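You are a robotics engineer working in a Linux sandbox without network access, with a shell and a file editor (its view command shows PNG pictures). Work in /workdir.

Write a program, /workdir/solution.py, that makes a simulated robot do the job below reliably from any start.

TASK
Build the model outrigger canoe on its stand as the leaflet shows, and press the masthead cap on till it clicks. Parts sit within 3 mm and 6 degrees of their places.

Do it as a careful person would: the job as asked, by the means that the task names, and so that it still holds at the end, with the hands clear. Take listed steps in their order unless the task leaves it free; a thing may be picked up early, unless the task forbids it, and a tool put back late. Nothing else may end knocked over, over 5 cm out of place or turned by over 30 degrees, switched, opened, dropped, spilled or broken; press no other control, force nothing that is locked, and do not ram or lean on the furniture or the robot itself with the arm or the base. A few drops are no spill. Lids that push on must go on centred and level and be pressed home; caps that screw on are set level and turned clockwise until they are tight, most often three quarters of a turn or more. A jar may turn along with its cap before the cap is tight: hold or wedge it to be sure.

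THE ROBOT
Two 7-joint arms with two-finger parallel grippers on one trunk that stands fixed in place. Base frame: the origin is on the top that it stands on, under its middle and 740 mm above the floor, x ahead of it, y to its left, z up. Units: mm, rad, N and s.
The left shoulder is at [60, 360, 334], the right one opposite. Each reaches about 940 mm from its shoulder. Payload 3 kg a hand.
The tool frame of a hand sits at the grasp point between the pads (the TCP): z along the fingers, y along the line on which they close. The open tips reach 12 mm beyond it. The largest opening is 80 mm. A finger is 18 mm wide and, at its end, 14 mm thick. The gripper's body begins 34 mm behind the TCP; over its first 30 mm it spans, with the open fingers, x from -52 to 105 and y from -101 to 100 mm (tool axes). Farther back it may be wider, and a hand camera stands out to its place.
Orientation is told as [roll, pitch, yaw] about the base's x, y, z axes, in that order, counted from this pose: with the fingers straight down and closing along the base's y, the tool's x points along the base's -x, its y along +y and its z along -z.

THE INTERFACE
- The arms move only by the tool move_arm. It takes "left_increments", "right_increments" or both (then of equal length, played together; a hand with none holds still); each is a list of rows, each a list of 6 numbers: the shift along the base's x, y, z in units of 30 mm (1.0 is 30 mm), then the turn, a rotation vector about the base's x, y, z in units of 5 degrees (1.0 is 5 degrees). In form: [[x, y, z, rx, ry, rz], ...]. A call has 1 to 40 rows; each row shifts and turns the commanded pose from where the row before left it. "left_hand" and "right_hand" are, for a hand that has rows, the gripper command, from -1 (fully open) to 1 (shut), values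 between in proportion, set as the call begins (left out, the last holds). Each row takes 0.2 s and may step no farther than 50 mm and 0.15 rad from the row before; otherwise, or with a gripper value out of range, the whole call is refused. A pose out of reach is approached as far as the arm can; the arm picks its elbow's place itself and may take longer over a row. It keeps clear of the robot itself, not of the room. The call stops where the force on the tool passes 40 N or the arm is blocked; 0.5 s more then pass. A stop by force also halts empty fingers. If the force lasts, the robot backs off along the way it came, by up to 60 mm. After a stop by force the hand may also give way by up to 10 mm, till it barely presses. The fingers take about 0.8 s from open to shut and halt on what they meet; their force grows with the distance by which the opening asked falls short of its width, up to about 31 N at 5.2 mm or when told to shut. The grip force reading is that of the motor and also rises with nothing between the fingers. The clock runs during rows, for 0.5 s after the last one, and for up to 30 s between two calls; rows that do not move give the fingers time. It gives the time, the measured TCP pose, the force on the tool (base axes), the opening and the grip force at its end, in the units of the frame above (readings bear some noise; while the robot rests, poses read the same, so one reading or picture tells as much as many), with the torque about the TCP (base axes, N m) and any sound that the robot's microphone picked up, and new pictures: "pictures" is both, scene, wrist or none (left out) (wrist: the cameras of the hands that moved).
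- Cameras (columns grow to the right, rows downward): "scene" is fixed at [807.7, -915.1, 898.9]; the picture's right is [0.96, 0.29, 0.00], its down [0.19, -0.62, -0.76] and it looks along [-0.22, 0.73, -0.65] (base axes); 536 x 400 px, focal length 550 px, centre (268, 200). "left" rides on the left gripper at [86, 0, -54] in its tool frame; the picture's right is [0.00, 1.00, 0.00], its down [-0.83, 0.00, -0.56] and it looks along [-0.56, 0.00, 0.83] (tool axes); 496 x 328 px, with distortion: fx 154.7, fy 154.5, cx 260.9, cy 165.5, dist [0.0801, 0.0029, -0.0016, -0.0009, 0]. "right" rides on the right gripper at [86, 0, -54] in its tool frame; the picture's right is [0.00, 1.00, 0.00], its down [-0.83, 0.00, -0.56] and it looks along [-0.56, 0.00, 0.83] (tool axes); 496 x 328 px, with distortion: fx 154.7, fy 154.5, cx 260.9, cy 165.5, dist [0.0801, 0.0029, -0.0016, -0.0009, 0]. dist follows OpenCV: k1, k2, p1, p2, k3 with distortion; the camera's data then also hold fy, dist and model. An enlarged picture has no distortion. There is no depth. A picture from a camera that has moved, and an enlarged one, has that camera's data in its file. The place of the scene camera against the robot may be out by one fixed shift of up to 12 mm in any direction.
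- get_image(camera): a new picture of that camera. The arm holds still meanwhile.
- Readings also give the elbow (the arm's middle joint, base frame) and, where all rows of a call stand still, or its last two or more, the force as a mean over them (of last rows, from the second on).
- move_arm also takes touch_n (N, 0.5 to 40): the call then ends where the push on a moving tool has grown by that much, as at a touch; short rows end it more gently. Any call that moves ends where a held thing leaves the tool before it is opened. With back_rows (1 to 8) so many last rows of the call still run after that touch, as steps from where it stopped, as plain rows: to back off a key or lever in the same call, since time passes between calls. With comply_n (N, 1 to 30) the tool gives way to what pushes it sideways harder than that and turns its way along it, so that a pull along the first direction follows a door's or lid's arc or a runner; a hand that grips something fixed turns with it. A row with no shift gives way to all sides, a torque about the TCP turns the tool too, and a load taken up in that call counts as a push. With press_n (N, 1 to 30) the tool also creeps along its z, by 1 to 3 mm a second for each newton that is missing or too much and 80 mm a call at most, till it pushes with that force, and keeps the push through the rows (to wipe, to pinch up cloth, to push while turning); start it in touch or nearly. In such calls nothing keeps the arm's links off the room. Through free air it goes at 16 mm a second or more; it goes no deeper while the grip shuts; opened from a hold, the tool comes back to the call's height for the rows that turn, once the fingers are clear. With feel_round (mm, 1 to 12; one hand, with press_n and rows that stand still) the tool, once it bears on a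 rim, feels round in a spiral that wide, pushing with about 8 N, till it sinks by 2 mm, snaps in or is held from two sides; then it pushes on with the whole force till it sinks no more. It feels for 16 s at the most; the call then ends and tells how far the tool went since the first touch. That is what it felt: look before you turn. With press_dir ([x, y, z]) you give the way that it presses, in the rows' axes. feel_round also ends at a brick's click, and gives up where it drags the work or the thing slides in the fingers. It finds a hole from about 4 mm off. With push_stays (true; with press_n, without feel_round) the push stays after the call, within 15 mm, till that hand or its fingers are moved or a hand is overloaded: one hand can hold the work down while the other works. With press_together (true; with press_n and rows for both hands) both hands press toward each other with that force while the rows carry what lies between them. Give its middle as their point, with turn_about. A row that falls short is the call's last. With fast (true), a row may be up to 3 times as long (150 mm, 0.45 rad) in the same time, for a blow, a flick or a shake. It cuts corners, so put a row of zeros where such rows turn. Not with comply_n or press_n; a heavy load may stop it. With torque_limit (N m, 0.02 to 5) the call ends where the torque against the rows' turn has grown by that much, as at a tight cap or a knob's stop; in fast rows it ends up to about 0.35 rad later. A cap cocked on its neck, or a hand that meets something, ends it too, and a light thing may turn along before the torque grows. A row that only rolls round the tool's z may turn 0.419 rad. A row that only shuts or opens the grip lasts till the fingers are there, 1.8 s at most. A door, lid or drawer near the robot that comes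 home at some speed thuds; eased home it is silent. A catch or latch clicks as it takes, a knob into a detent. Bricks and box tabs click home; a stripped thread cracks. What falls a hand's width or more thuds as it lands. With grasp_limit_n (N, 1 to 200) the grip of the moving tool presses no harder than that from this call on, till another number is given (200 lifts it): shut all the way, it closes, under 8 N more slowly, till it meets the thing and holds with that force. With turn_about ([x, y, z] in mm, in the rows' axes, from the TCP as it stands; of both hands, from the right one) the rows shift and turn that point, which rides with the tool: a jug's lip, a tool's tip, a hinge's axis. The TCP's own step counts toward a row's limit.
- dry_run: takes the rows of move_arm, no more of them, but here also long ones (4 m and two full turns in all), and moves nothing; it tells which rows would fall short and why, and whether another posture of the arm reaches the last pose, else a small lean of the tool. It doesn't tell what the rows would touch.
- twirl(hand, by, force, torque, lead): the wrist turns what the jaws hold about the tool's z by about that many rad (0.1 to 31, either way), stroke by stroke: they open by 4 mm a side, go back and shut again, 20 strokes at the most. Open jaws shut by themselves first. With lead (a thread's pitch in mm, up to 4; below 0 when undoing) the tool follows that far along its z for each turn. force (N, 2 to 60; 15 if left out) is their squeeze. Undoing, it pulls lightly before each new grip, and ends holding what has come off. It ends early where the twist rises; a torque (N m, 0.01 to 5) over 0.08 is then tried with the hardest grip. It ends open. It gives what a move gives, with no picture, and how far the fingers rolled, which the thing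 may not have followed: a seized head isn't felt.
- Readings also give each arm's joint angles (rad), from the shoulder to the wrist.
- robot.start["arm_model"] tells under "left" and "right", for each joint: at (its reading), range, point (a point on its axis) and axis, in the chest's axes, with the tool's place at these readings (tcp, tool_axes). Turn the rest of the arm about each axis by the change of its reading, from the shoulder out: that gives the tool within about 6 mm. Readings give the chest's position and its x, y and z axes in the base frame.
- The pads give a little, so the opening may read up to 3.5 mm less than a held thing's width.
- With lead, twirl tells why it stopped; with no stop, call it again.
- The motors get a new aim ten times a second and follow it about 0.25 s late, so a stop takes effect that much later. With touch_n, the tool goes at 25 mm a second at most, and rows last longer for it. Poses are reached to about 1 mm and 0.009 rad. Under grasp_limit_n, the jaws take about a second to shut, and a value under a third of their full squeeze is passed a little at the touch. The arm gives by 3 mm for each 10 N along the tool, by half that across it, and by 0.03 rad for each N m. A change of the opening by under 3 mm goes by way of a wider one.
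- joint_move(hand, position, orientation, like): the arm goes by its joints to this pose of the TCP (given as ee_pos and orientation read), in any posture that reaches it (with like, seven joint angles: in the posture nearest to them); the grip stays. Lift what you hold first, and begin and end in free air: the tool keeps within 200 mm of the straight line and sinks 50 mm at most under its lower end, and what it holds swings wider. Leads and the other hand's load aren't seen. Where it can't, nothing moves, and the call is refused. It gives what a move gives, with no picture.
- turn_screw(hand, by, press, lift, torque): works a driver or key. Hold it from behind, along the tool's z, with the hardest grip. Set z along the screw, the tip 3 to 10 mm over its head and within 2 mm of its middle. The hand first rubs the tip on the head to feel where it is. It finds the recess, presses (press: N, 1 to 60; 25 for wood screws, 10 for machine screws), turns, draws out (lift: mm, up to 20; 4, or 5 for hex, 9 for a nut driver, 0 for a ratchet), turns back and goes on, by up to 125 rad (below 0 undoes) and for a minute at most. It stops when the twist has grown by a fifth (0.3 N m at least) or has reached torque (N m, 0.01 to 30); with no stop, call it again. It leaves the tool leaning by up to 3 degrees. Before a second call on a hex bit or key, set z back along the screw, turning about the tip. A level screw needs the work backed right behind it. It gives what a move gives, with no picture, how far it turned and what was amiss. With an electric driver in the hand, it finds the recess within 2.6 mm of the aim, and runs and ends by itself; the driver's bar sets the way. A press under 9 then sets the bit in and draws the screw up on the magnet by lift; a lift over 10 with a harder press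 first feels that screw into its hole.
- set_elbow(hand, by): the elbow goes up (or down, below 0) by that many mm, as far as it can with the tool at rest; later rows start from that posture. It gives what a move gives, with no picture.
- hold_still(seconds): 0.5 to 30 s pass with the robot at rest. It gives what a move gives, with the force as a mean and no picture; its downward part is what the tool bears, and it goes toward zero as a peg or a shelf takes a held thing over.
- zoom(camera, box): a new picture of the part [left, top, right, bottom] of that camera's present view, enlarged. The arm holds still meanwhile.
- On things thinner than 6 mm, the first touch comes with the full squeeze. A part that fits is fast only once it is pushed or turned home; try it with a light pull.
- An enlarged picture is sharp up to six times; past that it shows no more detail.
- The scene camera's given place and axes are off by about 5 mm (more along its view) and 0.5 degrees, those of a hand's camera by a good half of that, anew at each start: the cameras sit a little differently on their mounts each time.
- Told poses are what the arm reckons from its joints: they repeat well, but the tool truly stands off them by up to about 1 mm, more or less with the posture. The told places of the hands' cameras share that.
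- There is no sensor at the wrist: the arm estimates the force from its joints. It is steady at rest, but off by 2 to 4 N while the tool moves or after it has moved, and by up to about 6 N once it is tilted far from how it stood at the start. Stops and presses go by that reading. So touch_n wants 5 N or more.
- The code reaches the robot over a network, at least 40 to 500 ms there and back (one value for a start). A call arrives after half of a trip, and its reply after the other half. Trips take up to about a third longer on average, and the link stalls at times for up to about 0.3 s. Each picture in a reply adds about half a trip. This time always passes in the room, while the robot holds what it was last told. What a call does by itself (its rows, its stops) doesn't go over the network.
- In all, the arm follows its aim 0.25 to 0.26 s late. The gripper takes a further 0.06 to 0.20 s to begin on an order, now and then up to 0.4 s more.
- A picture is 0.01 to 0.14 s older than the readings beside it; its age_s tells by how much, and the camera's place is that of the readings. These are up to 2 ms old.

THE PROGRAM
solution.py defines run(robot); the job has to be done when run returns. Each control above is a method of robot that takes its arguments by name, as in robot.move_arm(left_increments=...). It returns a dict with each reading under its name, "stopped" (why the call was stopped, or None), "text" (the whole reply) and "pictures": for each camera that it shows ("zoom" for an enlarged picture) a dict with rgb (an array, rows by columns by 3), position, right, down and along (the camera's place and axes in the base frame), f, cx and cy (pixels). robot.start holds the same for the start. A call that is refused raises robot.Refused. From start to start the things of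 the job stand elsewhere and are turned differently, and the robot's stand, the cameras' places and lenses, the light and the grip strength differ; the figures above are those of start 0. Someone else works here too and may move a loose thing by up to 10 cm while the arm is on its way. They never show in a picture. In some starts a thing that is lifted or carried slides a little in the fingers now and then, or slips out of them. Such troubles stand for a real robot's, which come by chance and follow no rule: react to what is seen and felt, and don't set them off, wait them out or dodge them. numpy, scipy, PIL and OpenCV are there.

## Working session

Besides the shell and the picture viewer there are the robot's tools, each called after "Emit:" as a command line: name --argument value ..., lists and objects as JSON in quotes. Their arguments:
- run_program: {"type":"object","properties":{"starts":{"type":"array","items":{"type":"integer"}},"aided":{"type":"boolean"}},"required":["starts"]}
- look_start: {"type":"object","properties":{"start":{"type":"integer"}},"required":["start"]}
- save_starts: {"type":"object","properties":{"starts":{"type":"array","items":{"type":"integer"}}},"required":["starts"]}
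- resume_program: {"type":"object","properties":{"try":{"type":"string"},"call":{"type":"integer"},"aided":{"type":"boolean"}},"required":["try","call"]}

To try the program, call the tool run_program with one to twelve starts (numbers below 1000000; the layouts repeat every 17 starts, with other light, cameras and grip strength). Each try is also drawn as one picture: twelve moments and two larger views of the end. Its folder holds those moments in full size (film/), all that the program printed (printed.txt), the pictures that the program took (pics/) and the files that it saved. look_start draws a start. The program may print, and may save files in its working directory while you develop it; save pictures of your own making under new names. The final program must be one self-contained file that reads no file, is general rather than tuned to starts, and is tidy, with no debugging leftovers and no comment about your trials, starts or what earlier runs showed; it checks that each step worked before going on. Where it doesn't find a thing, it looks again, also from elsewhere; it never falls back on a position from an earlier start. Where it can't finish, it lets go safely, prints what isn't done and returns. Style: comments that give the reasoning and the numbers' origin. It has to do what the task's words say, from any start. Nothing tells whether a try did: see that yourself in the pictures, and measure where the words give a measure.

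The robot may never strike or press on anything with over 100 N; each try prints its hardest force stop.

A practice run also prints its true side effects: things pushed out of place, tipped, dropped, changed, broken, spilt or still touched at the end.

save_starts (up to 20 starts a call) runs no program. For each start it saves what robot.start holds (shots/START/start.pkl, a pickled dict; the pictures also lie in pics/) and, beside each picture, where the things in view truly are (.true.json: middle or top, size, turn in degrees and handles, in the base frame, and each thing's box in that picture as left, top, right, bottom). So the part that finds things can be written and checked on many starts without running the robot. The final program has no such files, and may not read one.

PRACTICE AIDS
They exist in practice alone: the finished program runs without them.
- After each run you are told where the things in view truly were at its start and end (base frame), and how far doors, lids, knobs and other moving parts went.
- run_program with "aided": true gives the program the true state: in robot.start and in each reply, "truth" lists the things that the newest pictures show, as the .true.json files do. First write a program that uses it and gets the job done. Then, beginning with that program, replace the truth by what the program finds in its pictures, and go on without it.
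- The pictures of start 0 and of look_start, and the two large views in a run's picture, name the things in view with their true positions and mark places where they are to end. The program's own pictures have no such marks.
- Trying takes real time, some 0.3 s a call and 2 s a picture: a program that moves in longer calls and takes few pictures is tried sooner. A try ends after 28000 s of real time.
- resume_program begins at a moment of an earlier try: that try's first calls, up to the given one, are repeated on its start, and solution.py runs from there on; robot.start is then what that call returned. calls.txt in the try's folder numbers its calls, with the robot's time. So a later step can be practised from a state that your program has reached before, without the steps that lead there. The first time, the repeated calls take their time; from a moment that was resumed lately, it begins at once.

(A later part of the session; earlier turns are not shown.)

Emit:
run_program --starts '[0,1,5,9,10,11,15,3,7,4]' --aided true

```text
start 0: the program ran to its end; ended at 1669 s after 1002 calls; force stops 0; side effects: none; picture: runs/021_start0/film.png
truly, at the start (base frame, mm): canoe hull middle [335.0, -47.0, 42.0], turned 90.0 degrees; outrigger float middle [520.0, 235.0, 41.0], turned 180.0 degrees; cross boom middle [525.0, -245.0, 24.0], turned 180.0 degrees; outrigger float middle [524.0, 440.0, 29.0], turned -158.0 degrees; cross boom middle [525.0, -295.0, 24.0], turned 180.0 degrees; mast block middle [387.0, -318.0, 21.0], turned 15.0 degrees; stern seat middle [451.0, -339.0, 17.0], turned 151.0 degrees; canoe rudder middle [325.0, -265.0, 51.0], turned 90.0 degrees; canoe tiller middle [585.0, -149.0, 26.0], turned 90.0 degrees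; canoe mast middle [525.0, 342.0, 93.0], turned 90.0 degrees; lateen sail middle [337.0, 255.0, 112.0], turned 90.0 degrees; masthead cap middle [403.0, 417.0, 8.0], turned -8.0 degrees; model stand middle [510.0, 10.0, 33.0], turned 90.0 degrees; canoe work board middle [455.0, 10.0, 66.0], turned 90.0 degrees; canoe leaflet middle [163.0, 40.0, 133.0], turned 88.0 degrees
truly, at the end (base frame, mm): canoe hull middle [511.0, 13.0, 54.0], turned 90.0 degrees; outrigger float middle [590.0, 10.0, 53.0], turned -90.0 degrees; cross boom middle [511.0, -50.0, 73.0], turned -180.0 degrees; outrigger float middle [430.0, 9.0, 53.0], turned 90.0 degrees; cross boom middle [511.0, 70.0, 73.0], turned -180.0 degrees; mast block middle [511.0, 17.0, 77.0], turned 90.0 degrees; stern seat middle [511.0, -90.0, 73.0], turned 90.0 degrees; canoe rudder middle [511.0, -159.0, 71.0], turned 90.0 degrees; canoe tiller middle [511.0, -125.0, 94.0], turned 90.0 degrees; canoe mast middle [507.0, 13.0, 149.0], turned 102.0 degrees; lateen sail middle [502.0, 10.0, 202.0], turned 92.0 degrees; masthead cap middle [504.0, 8.0, 228.0], turned -54.0 degrees
the fingers met something on their way to the seat
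the mast has slipped out of the fingers
the sail has slipped out of the fingers
no grip on the sail suited its place, so it was laid down anew
no grip on the cap suited its place, so it was laid down anew
The canoe is built and its cap has clicked.

start 1: the program ran to its end; ended at 1263 s after 840 calls; force stops 1, the hardest at 40 N; side effects: none; picture: runs/021_start1/film.png
truly, at the start (base frame, mm): canoe hull middle [435.0, -97.0, 42.0], turned 90.0 degrees; outrigger float middle [620.0, 185.0, 41.0], turned 180.0 degrees; cross boom middle [625.0, -295.0, 24.0], turned 180.0 degrees; outrigger float middle [612.0, 336.0, 29.0], turned -4.0 degrees; cross boom middle [625.0, -345.0, 24.0], turned 180.0 degrees; mast block middle [450.0, -385.0, 21.0], turned -147.0 degrees; stern seat middle [370.0, -352.0, 12.0], turned 113.0 degrees; canoe rudder middle [425.0, -315.0, 51.0], turned 90.0 degrees; canoe tiller middle [685.0, -200.0, 26.0], turned 90.0 degrees; canoe mast middle [625.0, 292.0, 93.0], turned 90.0 degrees; lateen sail middle [437.0, 205.0, 112.0], turned 90.0 degrees; masthead cap middle [538.0, 236.0, 21.0], turned 125.0 degrees; model stand middle [610.0, -40.0, 33.0], turned 90.0 degrees; canoe work board middle [555.0, -40.0, 66.0], turned 90.0 degrees; canoe leaflet middle [248.0, 1.0, 133.0], turned 88.0 degrees
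truly, at the end (base frame, mm): canoe hull middle [610.0, -37.0, 54.0], turned 90.0 degrees; outrigger float middle [690.0, -40.0, 53.0], turned -90.0 degrees; cross boom middle [610.0, -100.0, 73.0], turned -180.0 degrees; outrigger float middle [530.0, -40.0, 53.0], turned 90.0 degrees; cross boom middle [610.0, 19.0, 73.0], turned -180.0 degrees; mast block middle [610.0, -33.0, 77.0], turned -90.0 degrees; stern seat middle [611.0, -139.0, 73.0], turned 90.0 degrees; canoe rudder middle [611.0, -209.0, 71.0], turned 90.0 degrees; canoe tiller middle [611.0, -175.0, 94.0], turned 90.0 degrees; canoe mast middle [607.0, -37.0, 149.0], turned 94.0 degrees; lateen sail middle [602.0, -40.0, 202.0], turned 90.0 degrees; masthead cap middle [604.0, -42.0, 228.0], turned 125.0 degrees
the mast has slipped out of the fingers
the sail has slipped out of the fingers
the sail does not sit as it should
The canoe is built and its cap has clicked.

start 5: the program ran to its end; ended at 2742 s after 1192 calls; force stops 2, the hardest at 51 N; side effects: none; picture: runs/021_start5/film.png
truly, at the start (base frame, mm): canoe hull middle [435.0, -197.0, 42.0], turned 90.0 degrees; outrigger float middle [392.0, 143.0, 41.0], turned -88.0 degrees; cross boom middle [625.0, -395.0, 24.0], turned 180.0 degrees; outrigger float middle [705.0, 170.0, 41.0], turned 101.0 degrees; cross boom middle [625.0, -445.0, 24.0], turned 180.0 degrees; mast block middle [431.0, -507.0, 19.0], turned 100.0 degrees; stern seat middle [502.0, -333.0, 17.0], turned -111.0 degrees; canoe rudder middle [425.0, -415.0, 51.0], turned 90.0 degrees; canoe tiller middle [685.0, -299.0, 26.0], turned 90.0 degrees; canoe mast middle [625.0, 192.0, 93.0], turned 90.0 degrees; lateen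 sail middle [437.0, 105.0, 112.0], turned 90.0 degrees; masthead cap middle [488.0, -137.0, 21.0], turned -19.0 degrees; model stand middle [610.0, -140.0, 33.0], turned 90.0 degrees; canoe work board middle [555.0, -140.0, 66.0], turned 90.0 degrees; canoe leaflet middle [250.0, -118.0, 133.0], turned 85.0 degrees
truly, at the end (base frame, mm): canoe hull middle [610.0, -137.0, 54.0], turned 90.0 degrees; outrigger float middle [690.0, -140.0, 53.0], turned -90.0 degrees; cross boom middle [609.0, -200.0, 73.0], turned -180.0 degrees; outrigger float middle [530.0, -140.0, 53.0], turned 89.0 degrees; cross boom middle [610.0, -80.0, 73.0], turned -180.0 degrees; mast block middle [610.0, -132.0, 77.0], turned 89.0 degrees; stern seat middle [610.0, -239.0, 73.0], turned -90.0 degrees; canoe rudder middle [609.0, -308.0, 71.0], turned 90.0 degrees; canoe tiller middle [610.0, -275.0, 94.0], turned 90.0 degrees; canoe mast middle [610.0, -132.0, 149.0], turned 89.0 degrees; lateen sail middle [510.0, 148.0, 23.0], turned -69.0 degrees; masthead cap middle [488.0, -137.0, 21.0], turned -19.0 degrees; canoe leaflet middle [250.0, -118.0, 133.0], turned 85.0 degrees
the rudder has slipped out of the fingers
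the sail has slipped out of the fingers
no grip on the sail suited its place, so it was laid down anew
no grip on the sail suited its place, so it was laid down anew
the sail has slipped out of the fingers
the sail met something on its way down
the sail met something on its way down
the fingers met something on their way to the sail
the sail has slipped out of the fingers
Not done, or not seen to be right: sail, cap

start 9: the program ran to its end; ended at 4718 s after 1956 calls; force stops 0; side effects: canoe sail on the floor; picture: runs/021_start9/film.png
truly, at the start (base frame, mm): canoe hull middle [435.0, -147.0, 42.0], turned 90.0 degrees; outrigger float middle [620.0, 135.0, 41.0], turned 180.0 degrees; cross boom middle [625.0, -345.0, 24.0], turned 180.0 degrees; outrigger float middle [620.0, 190.0, 41.0], turned 180.0 degrees; cross boom middle [625.0, -395.0, 24.0], turned 180.0 degrees; mast block middle [690.0, -462.0, 18.0], turned -33.0 degrees; stern seat middle [463.0, -460.0, 12.0], turned -97.0 degrees; canoe rudder middle [425.0, -365.0, 51.0], turned 90.0 degrees; canoe tiller middle [685.0, -250.0, 26.0], turned 90.0 degrees; canoe mast middle [625.0, 242.0, 93.0], turned 90.0 degrees; lateen sail middle [437.0, 155.0, 112.0], turned 90.0 degrees; masthead cap middle [684.0, 259.0, 21.0], turned 89.0 degrees; canoe work board middle [555.0, -90.0, 66.0], turned 90.0 degrees; model stand middle [610.0, -90.0, 33.0], turned 90.0 degrees; canoe leaflet middle [262.0, -86.0, 133.0], turned 93.0 degrees
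truly, at the end (base frame, mm): canoe hull middle [610.0, -88.0, 54.0], turned 90.0 degrees; outrigger float middle [530.0, -90.0, 53.0], turned -90.0 degrees; cross boom middle [610.0, -151.0, 73.0], turned 180.0 degrees; outrigger float middle [690.0, -91.0, 53.0], turned 90.0 degrees; cross boom middle [610.0, -31.0, 73.0], turned 180.0 degrees; mast block middle [610.0, -83.0, 77.0], turned 90.0 degrees; stern seat middle [611.0, -190.0, 73.0], turned -90.0 degrees; canoe rudder middle [611.0, -259.0, 71.0], turned 90.0 degrees; canoe tiller middle [611.0, -225.0, 94.0], turned 91.0 degrees; canoe mast middle [611.0, -83.0, 149.0], turned 90.0 degrees; lateen sail middle [790.0, 184.0, -729.0], turned -118.0 degrees; masthead cap middle [684.0, 259.0, 21.0], turned 89.0 degrees
the mast has slipped out of the fingers
the sail has slipped out of the fingers
the sail is nowhere to be seen
the sail is nowhere to be seen
the sail is nowhere to be seen
the left arm did not arrive: 41 mm short
the sail is nowhere to be seen
the sail is nowhere to be seen
the sail is nowhere to be seen
the sail is nowhere to be seen
Not done, or not seen to be right: sail, cap

start 10: the program ran to its end; ended at 4121 s after 2031 calls; force stops 0; side effects: canoe sail on the floor; picture: runs/021_start10/film.png
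truly, at the start (base frame, mm): canoe hull middle [435.0, -97.0, 42.0], turned 90.0 degrees; outrigger float middle [620.0, 185.0, 41.0], turned 180.0 degrees; cross boom middle [625.0, -295.0, 24.0], turned 180.0 degrees; outrigger float middle [620.0, 240.0, 41.0], turned 180.0 degrees; cross boom middle [625.0, -345.0, 24.0], turned 180.0 degrees; mast block middle [427.0, -395.0, 21.0], turned 104.0 degrees; stern seat middle [637.0, -244.0, 17.0], turned 39.0 degrees; canoe rudder middle [425.0, -315.0, 51.0], turned 90.0 degrees; canoe tiller middle [685.0, -199.0, 26.0], turned 90.0 degrees; canoe mast middle [625.0, 292.0, 93.0], turned 90.0 degrees; lateen sail middle [437.0, 205.0, 112.0], turned 90.0 degrees; masthead cap middle [697.0, 335.0, 9.0], turned -48.0 degrees; model stand middle [610.0, -40.0, 33.0], turned 90.0 degrees; canoe work board middle [555.0, -40.0, 66.0], turned 90.0 degrees; canoe leaflet middle [250.0, -72.0, 133.0], turned 96.0 degrees
truly, at the end (base frame, mm): canoe hull middle [610.0, -37.0, 54.0], turned 90.0 degrees; outrigger float middle [690.0, -40.0, 53.0], turned -90.0 degrees; cross boom middle [610.0, 20.0, 73.0], turned 180.0 degrees; outrigger float middle [530.0, -40.0, 53.0], turned -90.0 degrees; cross boom middle [610.0, -100.0, 73.0], turned 180.0 degrees; mast block middle [610.0, -32.0, 77.0], turned 90.0 degrees; stern seat middle [610.0, -139.0, 73.0], turned 90.0 degrees; canoe rudder middle [610.0, -208.0, 71.0], turned 90.0 degrees; canoe tiller middle [610.0, -175.0, 94.0], turned 90.0 degrees; canoe mast middle [610.0, -31.0, 149.0], turned 63.0 degrees; lateen sail middle [638.0, -237.0, -728.0], turned 3.0 degrees; masthead cap middle [529.0, -251.0, 21.0], turned -93.0 degrees
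the mast block has slipped out of the fingers
the rudder has slipped out of the fingers
the sail has slipped out of the fingers
the sail does not go into its place
the sail is nowhere to be seen
the left arm did not arrive: 224 mm short
the sail is nowhere to be seen
the sail is nowhere to be seen
the right arm did not arrive: 37 mm short
the sail is nowhere to be seen
the sail is nowhere to be seen
the left arm did not arrive: 179 mm short
the sail is nowhere to be seen
Not done, or not seen to be right: sail, cap

start 11: the program ran to its end; ended at 1771 s after 805 calls; force stops 0; side effects: none; picture: runs/021_start11/film.png
truly, at the start (base frame, mm): canoe hull middle [385.0, -47.0, 42.0], turned 90.0 degrees; outrigger float middle [570.0, 235.0, 41.0], turned 180.0 degrees; cross boom middle [575.0, -245.0, 24.0], turned 180.0 degrees; outrigger float middle [570.0, 290.0, 41.0], turned 180.0 degrees; cross boom middle [575.0, -295.0, 24.0], turned 180.0 degrees; mast block middle [523.0, -391.0, 9.0], turned -173.0 degrees; stern seat middle [437.0, -323.0, 17.0], turned -120.0 degrees; canoe rudder middle [375.0, -265.0, 51.0], turned 90.0 degrees; canoe tiller middle [635.0, -149.0, 26.0], turned 90.0 degrees; canoe mast middle [575.0, 342.0, 93.0], turned 90.0 degrees; lateen sail middle [387.0, 255.0, 112.0], turned 90.0 degrees; masthead cap middle [691.0, 304.0, 9.0], turned 34.0 degrees; model stand middle [560.0, 10.0, 33.0], turned 90.0 degrees; canoe work board middle [505.0, 10.0, 66.0], turned 90.0 degrees
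truly, at the end (base frame, mm): canoe hull middle [560.0, 13.0, 54.0], turned 90.0 degrees; outrigger float middle [481.0, 10.0, 53.0], turned 90.0 degrees; cross boom middle [560.0, -50.0, 73.0], turned 180.0 degrees; outrigger float middle [640.0, 10.0, 53.0], turned -90.0 degrees; cross boom middle [560.0, 70.0, 73.0], turned -180.0 degrees; mast block middle [561.0, 17.0, 77.0], turned -90.0 degrees; stern seat middle [561.0, -90.0, 73.0], turned -91.0 degrees; canoe rudder middle [561.0, -159.0, 70.0], turned 90.0 degrees; canoe tiller middle [597.0, -138.0, 19.0], turned 93.0 degrees; canoe mast middle [575.0, 342.0, 93.0], turned 90.0 degrees; lateen sail middle [387.0, 255.0, 112.0], turned 90.0 degrees; masthead cap middle [691.0, 304.0, 9.0], turned 34.0 degrees
the hull has slipped out of the fingers
the float has slipped out of the fingers
no grip on the float suited its place, so it was laid down anew
no grip on the float suited its place, so it was laid down anew
the tiller has slipped out of the fingers
the hand has no room to grip the tiller
the hand has no room to grip the tiller
the hand has no room to grip the tiller
the hand has no room to grip the tiller
the hand has no room to grip the tiller
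the hand has no room to grip the tiller
the hand has no room to grip the tiller
Not done, or not seen to be right: tiller, mast, sail, cap

start 15: the program ran to its end; ended at 1464 s after 819 calls; force stops 0; side effects: none; picture: runs/021_start15/film.png
truly, at the start (base frame, mm): canoe hull middle [435.0, -47.0, 42.0], turned 90.0 degrees; outrigger float middle [596.0, 420.0, 29.0], turned 154.0 degrees; cross boom middle [625.0, -245.0, 24.0], turned 180.0 degrees; outrigger float middle [620.0, 290.0, 41.0], turned 180.0 degrees; cross boom middle [625.0, -295.0, 24.0], turned 180.0 degrees; mast block middle [518.0, -357.0, 18.0], turned 164.0 degrees; stern seat middle [339.0, -312.0, 5.0], turned 94.0 degrees; canoe rudder middle [425.0, -265.0, 51.0], turned 90.0 degrees; canoe tiller middle [685.0, -149.0, 26.0], turned 90.0 degrees; canoe mast middle [625.0, 342.0, 93.0], turned 90.0 degrees; lateen sail middle [437.0, 255.0, 112.0], turned 90.0 degrees; masthead cap middle [579.0, 253.0, 21.0], turned -7.0 degrees; model stand middle [610.0, 10.0, 33.0], turned 90.0 degrees; canoe work board middle [555.0, 10.0, 66.0], turned 90.0 degrees; canoe leaflet middle [266.0, 4.0, 133.0], turned 91.0 degrees
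truly, at the end (base frame, mm): canoe hull middle [610.0, 13.0, 54.0], turned 90.0 degrees; outrigger float middle [690.0, 10.0, 53.0], turned 90.0 degrees; cross boom middle [610.0, 70.0, 73.0], turned -180.0 degrees; outrigger float middle [530.0, 10.0, 53.0], turned -90.0 degrees; cross boom middle [611.0, -50.0, 73.0], turned 180.0 degrees; mast block middle [610.0, 18.0, 77.0], turned 90.0 degrees; stern seat middle [611.0, -89.0, 73.0], turned 90.0 degrees; canoe rudder middle [611.0, -158.0, 71.0], turned 90.0 degrees; canoe tiller middle [611.0, -125.0, 94.0], turned 90.0 degrees; canoe mast middle [610.0, 19.0, 149.0], turned 91.0 degrees; lateen sail middle [514.0, 269.0, 31.0], turned -25.0 degrees; masthead cap middle [576.0, 237.0, 19.0], turned -10.0 degrees
the mast has slipped out of the fingers
the sail has slipped out of the fingers
the sail has slipped out of the fingers
the hand has no room to grip the sail
the hand has no room to grip the sail
the hand has no room to grip the sail
the hand has no room to grip the sail
the hand has no room to grip the sail
the hand has no room to grip the sail
Not done, or not seen to be right: sail, cap

start 3: the program ran to its end; ended at 2413 s after 1319 calls; force stops 0; side effects: none; picture: runs/021_start3/film.png
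truly, at the start (base frame, mm): canoe hull middle [435.0, -47.0, 42.0], turned 90.0 degrees; outrigger float middle [620.0, 235.0, 41.0], turned 180.0 degrees; cross boom middle [625.0, -245.0, 24.0], turned 180.0 degrees; outrigger float middle [620.0, 290.0, 41.0], turned 180.0 degrees; cross boom middle [625.0, -295.0, 24.0], turned 180.0 degrees; mast block middle [457.0, -359.0, 18.0], turned -117.0 degrees; stern seat middle [546.0, -197.0, 17.0], turned -145.0 degrees; canoe rudder middle [425.0, -265.0, 51.0], turned 90.0 degrees; canoe tiller middle [685.0, -149.0, 26.0], turned 90.0 degrees; canoe mast middle [625.0, 342.0, 93.0], turned 90.0 degrees; lateen sail middle [437.0, 255.0, 112.0], turned 90.0 degrees; masthead cap middle [686.0, 416.0, 7.0], turned 39.0 degrees; model stand middle [610.0, 10.0, 33.0], turned 90.0 degrees; canoe work board middle [555.0, 10.0, 66.0], turned 90.0 degrees
truly, at the end (base frame, mm): canoe hull middle [610.0, 13.0, 54.0], turned 90.0 degrees; outrigger float middle [690.0, 10.0, 53.0], turned -90.0 degrees; cross boom middle [610.0, -50.0, 73.0], turned -180.0 degrees; outrigger float middle [530.0, 10.0, 53.0], turned -90.0 degrees; cross boom middle [610.0, 70.0, 73.0], turned -180.0 degrees; mast block middle [610.0, 17.0, 77.0], turned -90.0 degrees; stern seat middle [611.0, -89.0, 73.0], turned 90.0 degrees; canoe rudder middle [609.0, -158.0, 71.0], turned 85.0 degrees; canoe tiller middle [613.0, -125.0, 94.0], turned 84.0 degrees; canoe mast middle [606.0, 13.0, 149.0], turned 101.0 degrees; lateen sail middle [599.0, 11.0, 202.0], turned 90.0 degrees; masthead cap middle [601.0, 9.0, 228.0], turned -4.0 degrees
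truly, parts that move: yellow box inner wall turns from 90 (shut) to 0 (open) degrees: 0 at the start, 0 to 0 on the way, 0 at the end; yellow box wall top turns from 90 (shut) to 0 (open) degrees: -0 at the start, -0 to -0 on the way, -0 at the end
the seat is no longer where it was
the mast has slipped out of the fingers
the sail has slipped out of the fingers
the fingers shut to 0 mm on the sail
the fingers shut to 0 mm on the sail
the sail has slipped out of the fingers
the right arm did not arrive: stopped in row 28 (right hand): the arm was blocked (forearm on something outside); the commanded pose is now the measured one
the right arm did not arrive: stopped in row 4 (right hand): the arm was blocked (forearm on something outside); the commanded pose is now the measured one
the sail is nowhere to be seen
the left arm did not arrive: 223 mm short
the sail does not sit squarely between the pads
the sail does not sit as it should
Not done, or not seen to be right: rudder

start 7: the program ran to its end; ended at 1370 s after 743 calls; force stops 0; side effects: none; picture: runs/021_start7/film.png
truly, at the start (base frame, mm): canoe hull middle [385.0, -47.0, 42.0], turned 90.0 degrees; outrigger float middle [570.0, 235.0, 41.0], turned 180.0 degrees; cross boom middle [575.0, -245.0, 24.0], turned 180.0 degrees; outrigger float middle [488.0, 355.0, 41.0], turned -108.0 degrees; cross boom middle [575.0, -295.0, 24.0], turned 180.0 degrees; mast block middle [615.0, -362.0, 17.0], turned -19.0 degrees; stern seat middle [364.0, -405.0, 5.0], turned 130.0 degrees; canoe rudder middle [375.0, -265.0, 51.0], turned 90.0 degrees; canoe tiller middle [635.0, -150.0, 26.0], turned 90.0 degrees; canoe mast middle [575.0, 342.0, 93.0], turned 90.0 degrees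; lateen sail middle [387.0, 255.0, 112.0], turned 90.0 degrees; masthead cap middle [684.0, -48.0, 9.0], turned -129.0 degrees; model stand middle [560.0, 10.0, 33.0], turned 90.0 degrees; canoe work board middle [505.0, 10.0, 66.0], turned 90.0 degrees; canoe leaflet middle [212.0, -45.0, 133.0], turned 87.0 degrees
truly, at the end (base frame, mm): canoe hull middle [560.0, 12.0, 54.0], turned 90.0 degrees; outrigger float middle [640.0, 10.0, 53.0], turned -90.0 degrees; cross boom middle [560.0, -50.0, 73.0], turned 180.0 degrees; outrigger float middle [480.0, 9.0, 53.0], turned -90.0 degrees; cross boom middle [560.0, 70.0, 73.0], turned -180.0 degrees; mast block middle [561.0, 17.0, 77.0], turned 90.0 degrees; stern seat middle [560.0, -89.0, 73.0], turned 90.0 degrees; canoe rudder middle [560.0, -159.0, 70.0], turned 90.0 degrees; canoe tiller middle [639.0, -182.0, 23.0], turned -54.0 degrees; canoe mast middle [575.0, 342.0, 93.0], turned 90.0 degrees; lateen sail middle [387.0, 255.0, 112.0], turned 90.0 degrees; masthead cap middle [448.0, -312.0, 21.0], turned -126.0 degrees
the hull has slipped out of the fingers
the float has slipped out of the fingers
the tiller has slipped out of the fingers
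the hand has no room to grip the tiller
the hand has no room to grip the tiller
the hand has no room to grip the tiller
the hand has no room to grip the tiller
the hand has no room to grip the tiller
the hand has no room to grip the tiller
the hand has no room to grip the tiller
Not done, or not seen to be right: tiller, mast, sail, cap

start 4: the program ran to its end; ended at 1857 s after 1006 calls; force stops 0; side effects: none; picture: runs/021_start4/film.png
truly, at the start (base frame, mm): canoe hull middle [349.0, -147.0, 42.0], turned -87.0 degrees; outrigger float middle [570.0, 135.0, 41.0], turned 180.0 degrees; cross boom middle [575.0, -345.0, 24.0], turned 180.0 degrees; outrigger float middle [570.0, 190.0, 41.0], turned 180.0 degrees; cross boom middle [575.0, -395.0, 24.0], turned 180.0 degrees; mast block middle [526.0, -469.0, 16.0], turned -145.0 degrees; stern seat middle [552.0, -291.0, 17.0], turned -55.0 degrees; canoe rudder middle [375.0, -365.0, 51.0], turned 90.0 degrees; canoe tiller middle [635.0, -249.0, 26.0], turned 90.0 degrees; canoe mast middle [575.0, 242.0, 93.0], turned 90.0 degrees; lateen sail middle [387.0, 155.0, 112.0], turned 90.0 degrees; masthead cap middle [434.0, -56.0, 21.0], turned 72.0 degrees; model stand middle [560.0, -90.0, 33.0], turned 90.0 degrees; canoe work board middle [505.0, -90.0, 66.0], turned 90.0 degrees; canoe leaflet middle [200.0, -90.0, 133.0], turned 90.0 degrees
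truly, at the end (base frame, mm): canoe hull middle [560.0, -87.0, 54.0], turned 90.0 degrees; outrigger float middle [640.0, -90.0, 53.0], turned -90.0 degrees; cross boom middle [560.0, -150.0, 73.0], turned -180.0 degrees; outrigger float middle [480.0, -90.0, 53.0], turned -90.0 degrees; cross boom middle [561.0, -30.0, 73.0], turned 180.0 degrees; mast block middle [561.0, -82.0, 77.0], turned -90.0 degrees; stern seat middle [560.0, -189.0, 73.0], turned -90.0 degrees; canoe rudder middle [560.0, -258.0, 71.0], turned 90.0 degrees; canoe tiller middle [560.0, -225.0, 94.0], turned 90.0 degrees; canoe mast middle [558.0, -85.0, 149.0], turned 41.0 degrees; lateen sail middle [553.0, -88.0, 202.0], turned 90.0 degrees; masthead cap middle [555.0, -89.0, 228.0], turned 71.0 degrees
the hull has slipped out of the fingers
the mast has slipped out of the fingers
the sail has slipped out of the fingers
the sail does not sit as it should
The canoe is built and its cap has clicked.
```

```bash
cd /workdir; for r in 5 15; do echo "--- $r"; sed -n '/FORCED DROP sail/,$p' runs/021_start$r/log.txt | grep -E "^inspect|FORCED|^plan|TROUBLE|   !|^gripped|^in hand" | awk '/^plan/{p=$0; next} /^gripped/{print p} {print}' | head -n 36 | sed 's/stopped in row//; s/the commanded.*//; s/high.*//' | cut -c1-130; done
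```

```text
--- 5
FORCED DROP sail (554.9 -59.8 248.6)
   ! 1339.10  thud
TROUBLE the sail has slipped out of the fingers
inspect sail 0.51 (552.7 -52.2 82.1) (-0.77 -0.63 0.08) (-51.0 -91.3 105.3)
inspect sail 0.57 (550.7 -59.6 91.3) (-0.76 -0.65 0.04) (-47.9 -95.3 102.6)
inspect sail 0.66 (608.4 -109.8 100.8) (-0.60 -0.78 0.19) (75.5 -26.6 -30.6)
inspect sail 0.40 (637.0 -35.2 41.2) (0.17 0.99 0.02) (-88.6 8.62 -6.36)
inspect sail 0.32 (590.6 -77.9 -1.19) (0.92 0.19 -0.35) (60.0 101.5 54.8)
inspect sail 0.25 (618.7 -53.6 42.1) (-0.05 0.97 -0.22) (-102.8 -6.19 -1.12)
inspect sail 0.25 (619.5 -112.1 37.2) (0.99 -0.15 -0.05) (-66.7 78.1 -74.2)
inspect sail 0.49 (614.5 -26.4 40.8) (0.03 1.00 -0.07) (-93.9 -2.75 -4.86)
inspect sail 0.52 (744.3 -139.8 56.7) (-0.76 -0.64 0.13) (-51.9 -88.8 110.8)
inspect sail 0.39 (740.3 -149.6 43.3) (-0.80 -0.60 0.03) (-46.3 -94.2 96.4)
inspect sail 0.94 (625.8 -28.1 72.1) (0.99 0.16 -0.01) (61.4 78.2 72.7)
inspect sail 0.91 (625.7 -27.8 71.8) (0.99 0.16 -0.01) (61.3 78.5 72.3)
inspect sail 0.96 (625.4 -27.6 71.8) (0.99 0.16 -0.01) (61.2 78.3 72.7)
plan right sail cost 12.33 grip (-107.2 12.1 89.5) 6.00 22.00 22.00 [-50.10 (10.1 22.2 0.00)] [-32.02 (60.4 -39.9 0.00)] 
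gripped 5.10 6.00 (-0.51 -0.10 0.75 -0.20 -0.04 0.02) (-0.60 -2.10 1.20)
in hand 1 0.70 214 (0.09 0.25 0.46 -0.31 0.00 -0.08) 5.10
in hand 1 0.70 200 (-0.07 0.14 0.24 0.07 -0.00 0.05) 5.10
in hand 4 0.82 187 (-5.60 0.13 2.27 0.00 0.01 0.16) 5.10
in hand 9 0.82 189 (-7.26 0.12 3.32 -0.04 -0.10 0.20) 5.10
TROUBLE no grip on the sail suited its place, so it was laid down anew
inspect sail 0.88 (495.0 -335.4 26.8) (0.98 -0.03 -0.19) (77.1 76.4 61.9)
plan left sail cost 8.08 grip (-107.2 15.5 89.5) 6.00 22.00 22.00 [-52.70 (9.84 -7.49 0.00)] [-52.83 (71.7 -54.6 -0.00)] 
gripped 5.10 6.00 (-0.09 -0.22 -0.38 -0.24 0.18 -0.06) (-2.50 0.00 1.80)
in hand 1 0.58 298 (0.38 0.72 0.65 -0.48 -0.42 0.00) 5.10
in hand 4 0.86 280 (-8.39 1.31 12.4 0.36 -3.77 0.51) 5.10
in hand 9 0.93 269 (-14.3 1.14 19.1 0.01 -5.66 0.41) 5.10
in hand 1 0.93 272 (-0.05 0.24 0.31 -0.23 0.30 0.14) 5.10
TROUBLE no grip on the sail suited its place, so it was laid down anew
inspect sail 0.96 (496.7 156.2 24.2) (-0.43 -0.90 -0.10) (-31.5 -119.5 110.3)
plan right sail cost 2.99 grip (0.00 -5.12 10.1) 18.00 34.00 34.00 [-29.79 (-0.40 44.5 0.00)] [179.99 (0.02 -44.9 0.00)] 
gripped 17.60 18.00 (0.64 -0.04 -0.18 -0.26 -0.00 0.06) (-3.00 -0.80 0.40)
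in hand 1 0.88 559 (0.39 0.22 -0.46 0.19 -0.23 -0.25) 17.60
in hand 1 0.88 550 (-0.10 0.15 -0.00 0.07 0.06 -0.04) 17.60
--- 15
FORCED DROP sail (502.0 162.8 222.6)
   ! 1043.30  thud
TROUBLE the sail has slipped out of the fingers
inspect sail 0.56 (493.4 175.9 13.2) (0.84 -0.54 0.03) (79.0 45.2 43.1)
inspect sail 0.61 (489.6 174.3 7.47) (0.80 -0.55 -0.22) (88.7 55.6 33.2)
inspect sail 0.92 (418.5 199.0 41.6) (-0.97 0.03 0.24) (-59.7 -57.6 74.6)
inspect sail 0.97 (419.1 200.1 44.6) (-0.96 0.04 0.27) (-58.9 -55.7 75.1)
inspect sail 0.97 (419.2 200.3 44.8) (-0.96 0.04 0.27) (-58.9 -55.6 75.1)
plan left sail cost 3.12 grip (0.00 -6.33 10.4) 18.00 34.00 34.00 [90.18 (-0.41 52.0 0.00)] [179.97 (0.07 -37.5 0.00)] 
gripped 17.40 18.00 (0.37 -0.30 0.14 -0.07 -0.08 0.34) (0.00 -1.40 1.80)
in hand 1 0.95 436 (0.08 0.24 -0.35 0.41 -0.09 -0.36) 17.40
in hand 1 0.94 434 (-0.16 -0.07 0.06 0.11 0.09 -0.08) 17.40
   ! 1203.00  13 (left hand): the held thing left the tool; 
TROUBLE the sail has slipped out of the fingers
inspect sail 0.93 (512.4 271.1 29.7) (-0.14 0.74 -0.65) (-127.3 41.7 29.9)
inspect sail 0.93 (513.0 271.4 29.7) (-0.15 0.74 -0.65) (-127.5 41.9 30.4)
inspect sail 0.94 (512.8 271.2 29.4) (-0.15 0.74 -0.66) (-127.8 41.7 30.2)
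TROUBLE the hand has no room to grip the sail
inspect sail 0.96 (512.7 270.9 28.8) (-0.15 0.74 -0.66) (-127.9 41.6 30.1)
TROUBLE the hand has no room to grip the sail
inspect sail 0.94 (513.0 271.2 29.8) (-0.15 0.74 -0.65) (-127.5 41.9 30.3)
TROUBLE the hand has no room to grip the sail
inspect sail 0.93 (513.0 271.3 29.7) (-0.15 0.74 -0.65) (-127.4 41.9 30.4)
TROUBLE the hand has no room to grip the sail
inspect sail 0.94 (512.6 271.1 29.1) (-0.15 0.74 -0.66) (-127.7 41.7 30.3)
TROUBLE the hand has no room to grip the sail
inspect sail 0.94 (512.9 271.3 29.7) (-0.15 0.74 -0.65) (-127.4 41.9 30.3)
TROUBLE the hand has no room to grip the sail
```

```bash
cd /workdir && f(){ sed -n '/FORCED DROP sail/,$p' runs/021_start$1/log.txt | grep -E "^inspect sail (0.[789]|0.6[5-9])|FORCED|^plan|TROUBLE|   !|^gripped|^down|^proud|# .* (hand|mate)" | awk '/^plan/{p=$0; next} /^gripped/{print p; next} /#/{printf "%s ",$2; next} {print}' | sed 's/stopped in row//; s/the commanded.*//; s/high.*//;s/the force on the tool//' | cut -c1-135; }; echo "-- 5"; f 5 | sed -n '15,29p'; echo "-- 15"; f 15 | sed -n '8,9p'; echo "-- 10"; f 10 | head -n 22; echo "-- 3"; f 3 | head -n 20; echo "-- 9"; f 9 | head -n 4
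```

```text
-- 5
116 117    ! 1973.60  12 (left hand): the held thing left the tool; 
TROUBLE the sail has slipped out of the fingers
inspect sail 0.96 (517.2 138.9 21.7) (0.94 0.35 -0.01) (-78.2 53.9 -53.8)
inspect sail 0.95 (517.0 139.1 22.3) (0.94 0.35 0.00) (-77.9 53.7 -54.0)
inspect sail 0.94 (517.3 139.4 22.1) (0.94 0.35 -0.00) (-78.0 53.8 -53.8)
plan right sail cost 2.98 grip (0.00 -5.12 10.1) 18.00 34.00 34.00 [-29.79 (-0.40 44.5 0.00)] [179.94 (0.02 -44.9 -0.00)] 
123 124    ! 2135.50  12 (left hand):  passed its limit at 51 N (the readings are from after the None
TROUBLE the sail met something on its way down
inspect sail 0.95 (518.9 141.5 22.0) (0.83 0.56 -0.00) (-82.2 43.7 -43.8)
plan right sail cost 2.98 grip (0.00 -5.12 10.1) 18.00 34.00 34.00 [-29.79 (-0.40 44.5 0.00)] [179.94 (0.02 -44.9 -0.00)] 
127 128    ! 2242.50  12 (left hand):  passed its limit at 42 N (the readings are from after the None
TROUBLE the sail met something on its way down
inspect sail 0.74 (509.6 140.7 24.5) (0.69 0.73 0.01) (-85.9 30.9 -37.0)
inspect sail 0.74 (505.4 148.7 10.5) (0.85 -0.49 -0.22) (85.0 61.4 34.6)
inspect sail 0.71 (509.3 141.3 25.8) (0.69 0.73 0.02) (-85.6 31.4 -36.7)
-- 15
92 93    ! 1203.00  13 (left hand): the held thing left the tool; 
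TROUBLE the sail has slipped out of the fingers
-- 10
FORCED DROP sail (582.3 3.15 318.6)
   ! 1135.60  thud
TROUBLE the sail has slipped out of the fingers
inspect sail 0.96 (595.5 -21.4 146.7) (0.15 -0.50 0.85) (30.7 -16.6 86.7)
inspect sail 0.97 (595.6 -21.6 146.3) (0.15 -0.51 0.85) (31.1 -16.6 86.8)
inspect sail 0.98 (595.4 -21.1 146.9) (0.15 -0.50 0.85) (30.9 -16.5 86.7)
plan right sail cost 4.15 grip (11.1 3.00 4.50) 22.00 29.00 38.00 [93.99 (9.37 29.3 -0.00)] [91.26 (2.64 60.0 -0.00)] 
109 110 111 112    ! 1245.50  6 (right hand):  changed by as much as was asked; 
down (1.82 0.30 30.4) (1.00 1.50 1.70)
113 proud (30.2) [30.23 0.51]
114 115    ! 1263.80  22 (right hand):  changed by as much as was asked; 
down (0.28 0.90 3.26) (1.10 1.80 2.80)
116 proud (2.65) [2.82 0.90]
117 118    ! 1281.20  6 (right hand):  changed by as much as was asked; 
down (-1.39 0.18 29.5) (1.20 1.50 2.10)
119 proud (29.2) [29.28 0.35]
120 121    ! 1297.10  6 (right hand):  changed by as much as was asked; 
down (0.48 -1.07 29.3) (1.40 0.70 2.90)
122 proud (29.1) [29.16 0.41]
123 124    ! 1314.90  16 (right hand):  changed by as much as was asked; 
down (1.16 1.08 11.4) (1.40 2.60 -0.20)
125 proud (11.6) [11.68 0.66]
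-- 3
FORCED DROP sail (476.0 199.3 220.9)
   ! 1051.20  thud
TROUBLE the sail has slipped out of the fingers
inspect sail 0.89 (545.1 227.2 14.4) (0.99 -0.06 0.08) (67.7 62.9 69.3)
inspect sail 0.96 (542.6 228.3 35.5) (0.93 -0.06 0.36) (54.3 52.0 74.3)
inspect sail 0.97 (542.4 228.7 35.4) (0.93 -0.05 0.36) (54.2 52.0 74.4)
plan left sail cost 9.40 grip (-114.9 19.9 95.5) 6.00 16.00 22.00 [125.97 (-16.0 -1.21 -0.00)] [138.50 (-65.1 48.0 -0.00)] 
TROUBLE the fingers shut to 0 mm on the sail
inspect sail 0.98 (542.6 228.9 35.9) (0.93 -0.05 0.36) (54.1 51.9 74.4)
plan left sail cost 10.17 grip (-114.6 20.0 95.2) 6.00 16.00 22.00 [-55.06 (16.2 -6.24 0.00)] [-46.83 (68.1 -51.5 -0.00)] 
TROUBLE the fingers shut to 0 mm on the sail
inspect sail 0.97 (542.4 228.7 35.5) (0.93 -0.05 0.36) (54.0 51.9 74.4)
plan left sail cost 10.51 grip (-112.5 19.9 93.7) 6.00 16.00 22.00 [125.96 (-16.1 -0.99 0.00)] [138.45 (-65.1 47.9 0.00)] 
107 108    ! 1241.90  8 (left hand): the held thing left the tool; 
TROUBLE the sail has slipped out of the fingers
inspect sail 0.67 (263.3 -99.2 36.2) (0.94 -0.10 0.32) (59.0 50.6 74.3)
   ! 1772.50  28 (right hand): the arm was blocked (forearm on something outside); 
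TROUBLE the right arm did not arrive:  28 (right hand): the arm was blocked (forearm on something outside); 
   ! 1775.00  4 (right hand): the arm was blocked (forearm on something outside); 
TROUBLE the right arm did not arrive:  4 (right hand): the arm was blocked (forearm on something outside); 
-- 9
FORCED DROP sail (449.8 136.3 222.3)
TROUBLE the sail has slipped out of the fingers
inspect sail 0.88 (564.5 30.5 51.2) (0.37 -0.78 0.50) (58.8 13.2 23.0)
inspect sail 0.90 (564.6 30.0 50.6) (0.37 -0.78 0.51) (58.5 13.2 22.9)
```

```bash
cd /workdir && ls && cat build.sh && wc -l src/*.py dev/hooks.py && cat dev/hooks.py
```

```text
build.sh
dev
pics
runs
shots
solution.py
src
start0
tab.py
#!/bin/sh
# development build: with logging hooks
cd /workdir; cat dev/hooks.py src/*.py > dev/core.py; cp dev/core.py solution.py; python3 -c "import sys; sys.path.insert(0,'dev'); import core"
   234 src/10_geometry.py
   140 src/20_kit.py
   149 src/22_parts.py
    40 src/25_colour.py
   293 src/30_vision.py
   178 src/35_search.py
    79 src/40_room.py
   163 src/45_chain.py
   164 src/50_arm.py
   122 src/55_plan.py
   309 src/60_bench.py
   160 src/65_carry.py
   421 src/70_build.py
    22 dev/hooks.py
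  2474 total
# development only: logging
import pickle, time, numpy as np
np.set_printoptions(suppress=True, precision=2, linewidth=200)
_LOG=[None]
def _f(a):
    if isinstance(a,(float,np.floating)): return f'{a:.2f}'
    if isinstance(a,(list,tuple)): return '['+' '.join(_f(x) for x in a)+']'
    if isinstance(a,np.ndarray) and a.ndim==1: return '('+' '.join(f'{x:.1f}' if abs(x)>=10 else f'{x:.2f}' for x in a)+')'
    return str(a)
def log(*a):
    if _LOG[0] is None: _LOG[0]=open('log.txt','w')
    print(*[_f(x) for x in a],file=_LOG[0],flush=True)
def pack(v): return dict(rgb=v.rgb.astype('u1'),pose=v.pose,f=v.f,cx=v.centre[0]+.5,cy=v.centre[1]+.5,grey=v.grey,hands=[(2*(h.shape.solids[3].points[:,1].min()+.8),h.pose) for h in v.hands[:1]],load=[(h.name,h.pose) for h in v.hands[1:]],station=id(v.station))
_N=[0]
def dump(tag,thing,views,bench):
    _N[0]+=1; T=bench.others(); log('   #',_N[0],tag)
    pickle.dump(dict(tag=tag,which=T.index(thing) if thing in T else -1,things=[(t.name,t.pose) for t in T],views=[pack(v) for v in views]),open(f'd{_N[0]:03d}.pkl','wb'))
def log_reply(reply):
    if reply.get('heard') or reply.get('stopped'): log('   !',reply.get('clock'),(reply.get('stopped') or '')[:110],reply.get('heard'))
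def usage():
    import resource
    r=resource.getrusage(resource.RUSAGE_SELF); return f'cpu {r.ru_utime+r.ru_stime:.0f} rss {r.ru_maxrss//1024}'
```

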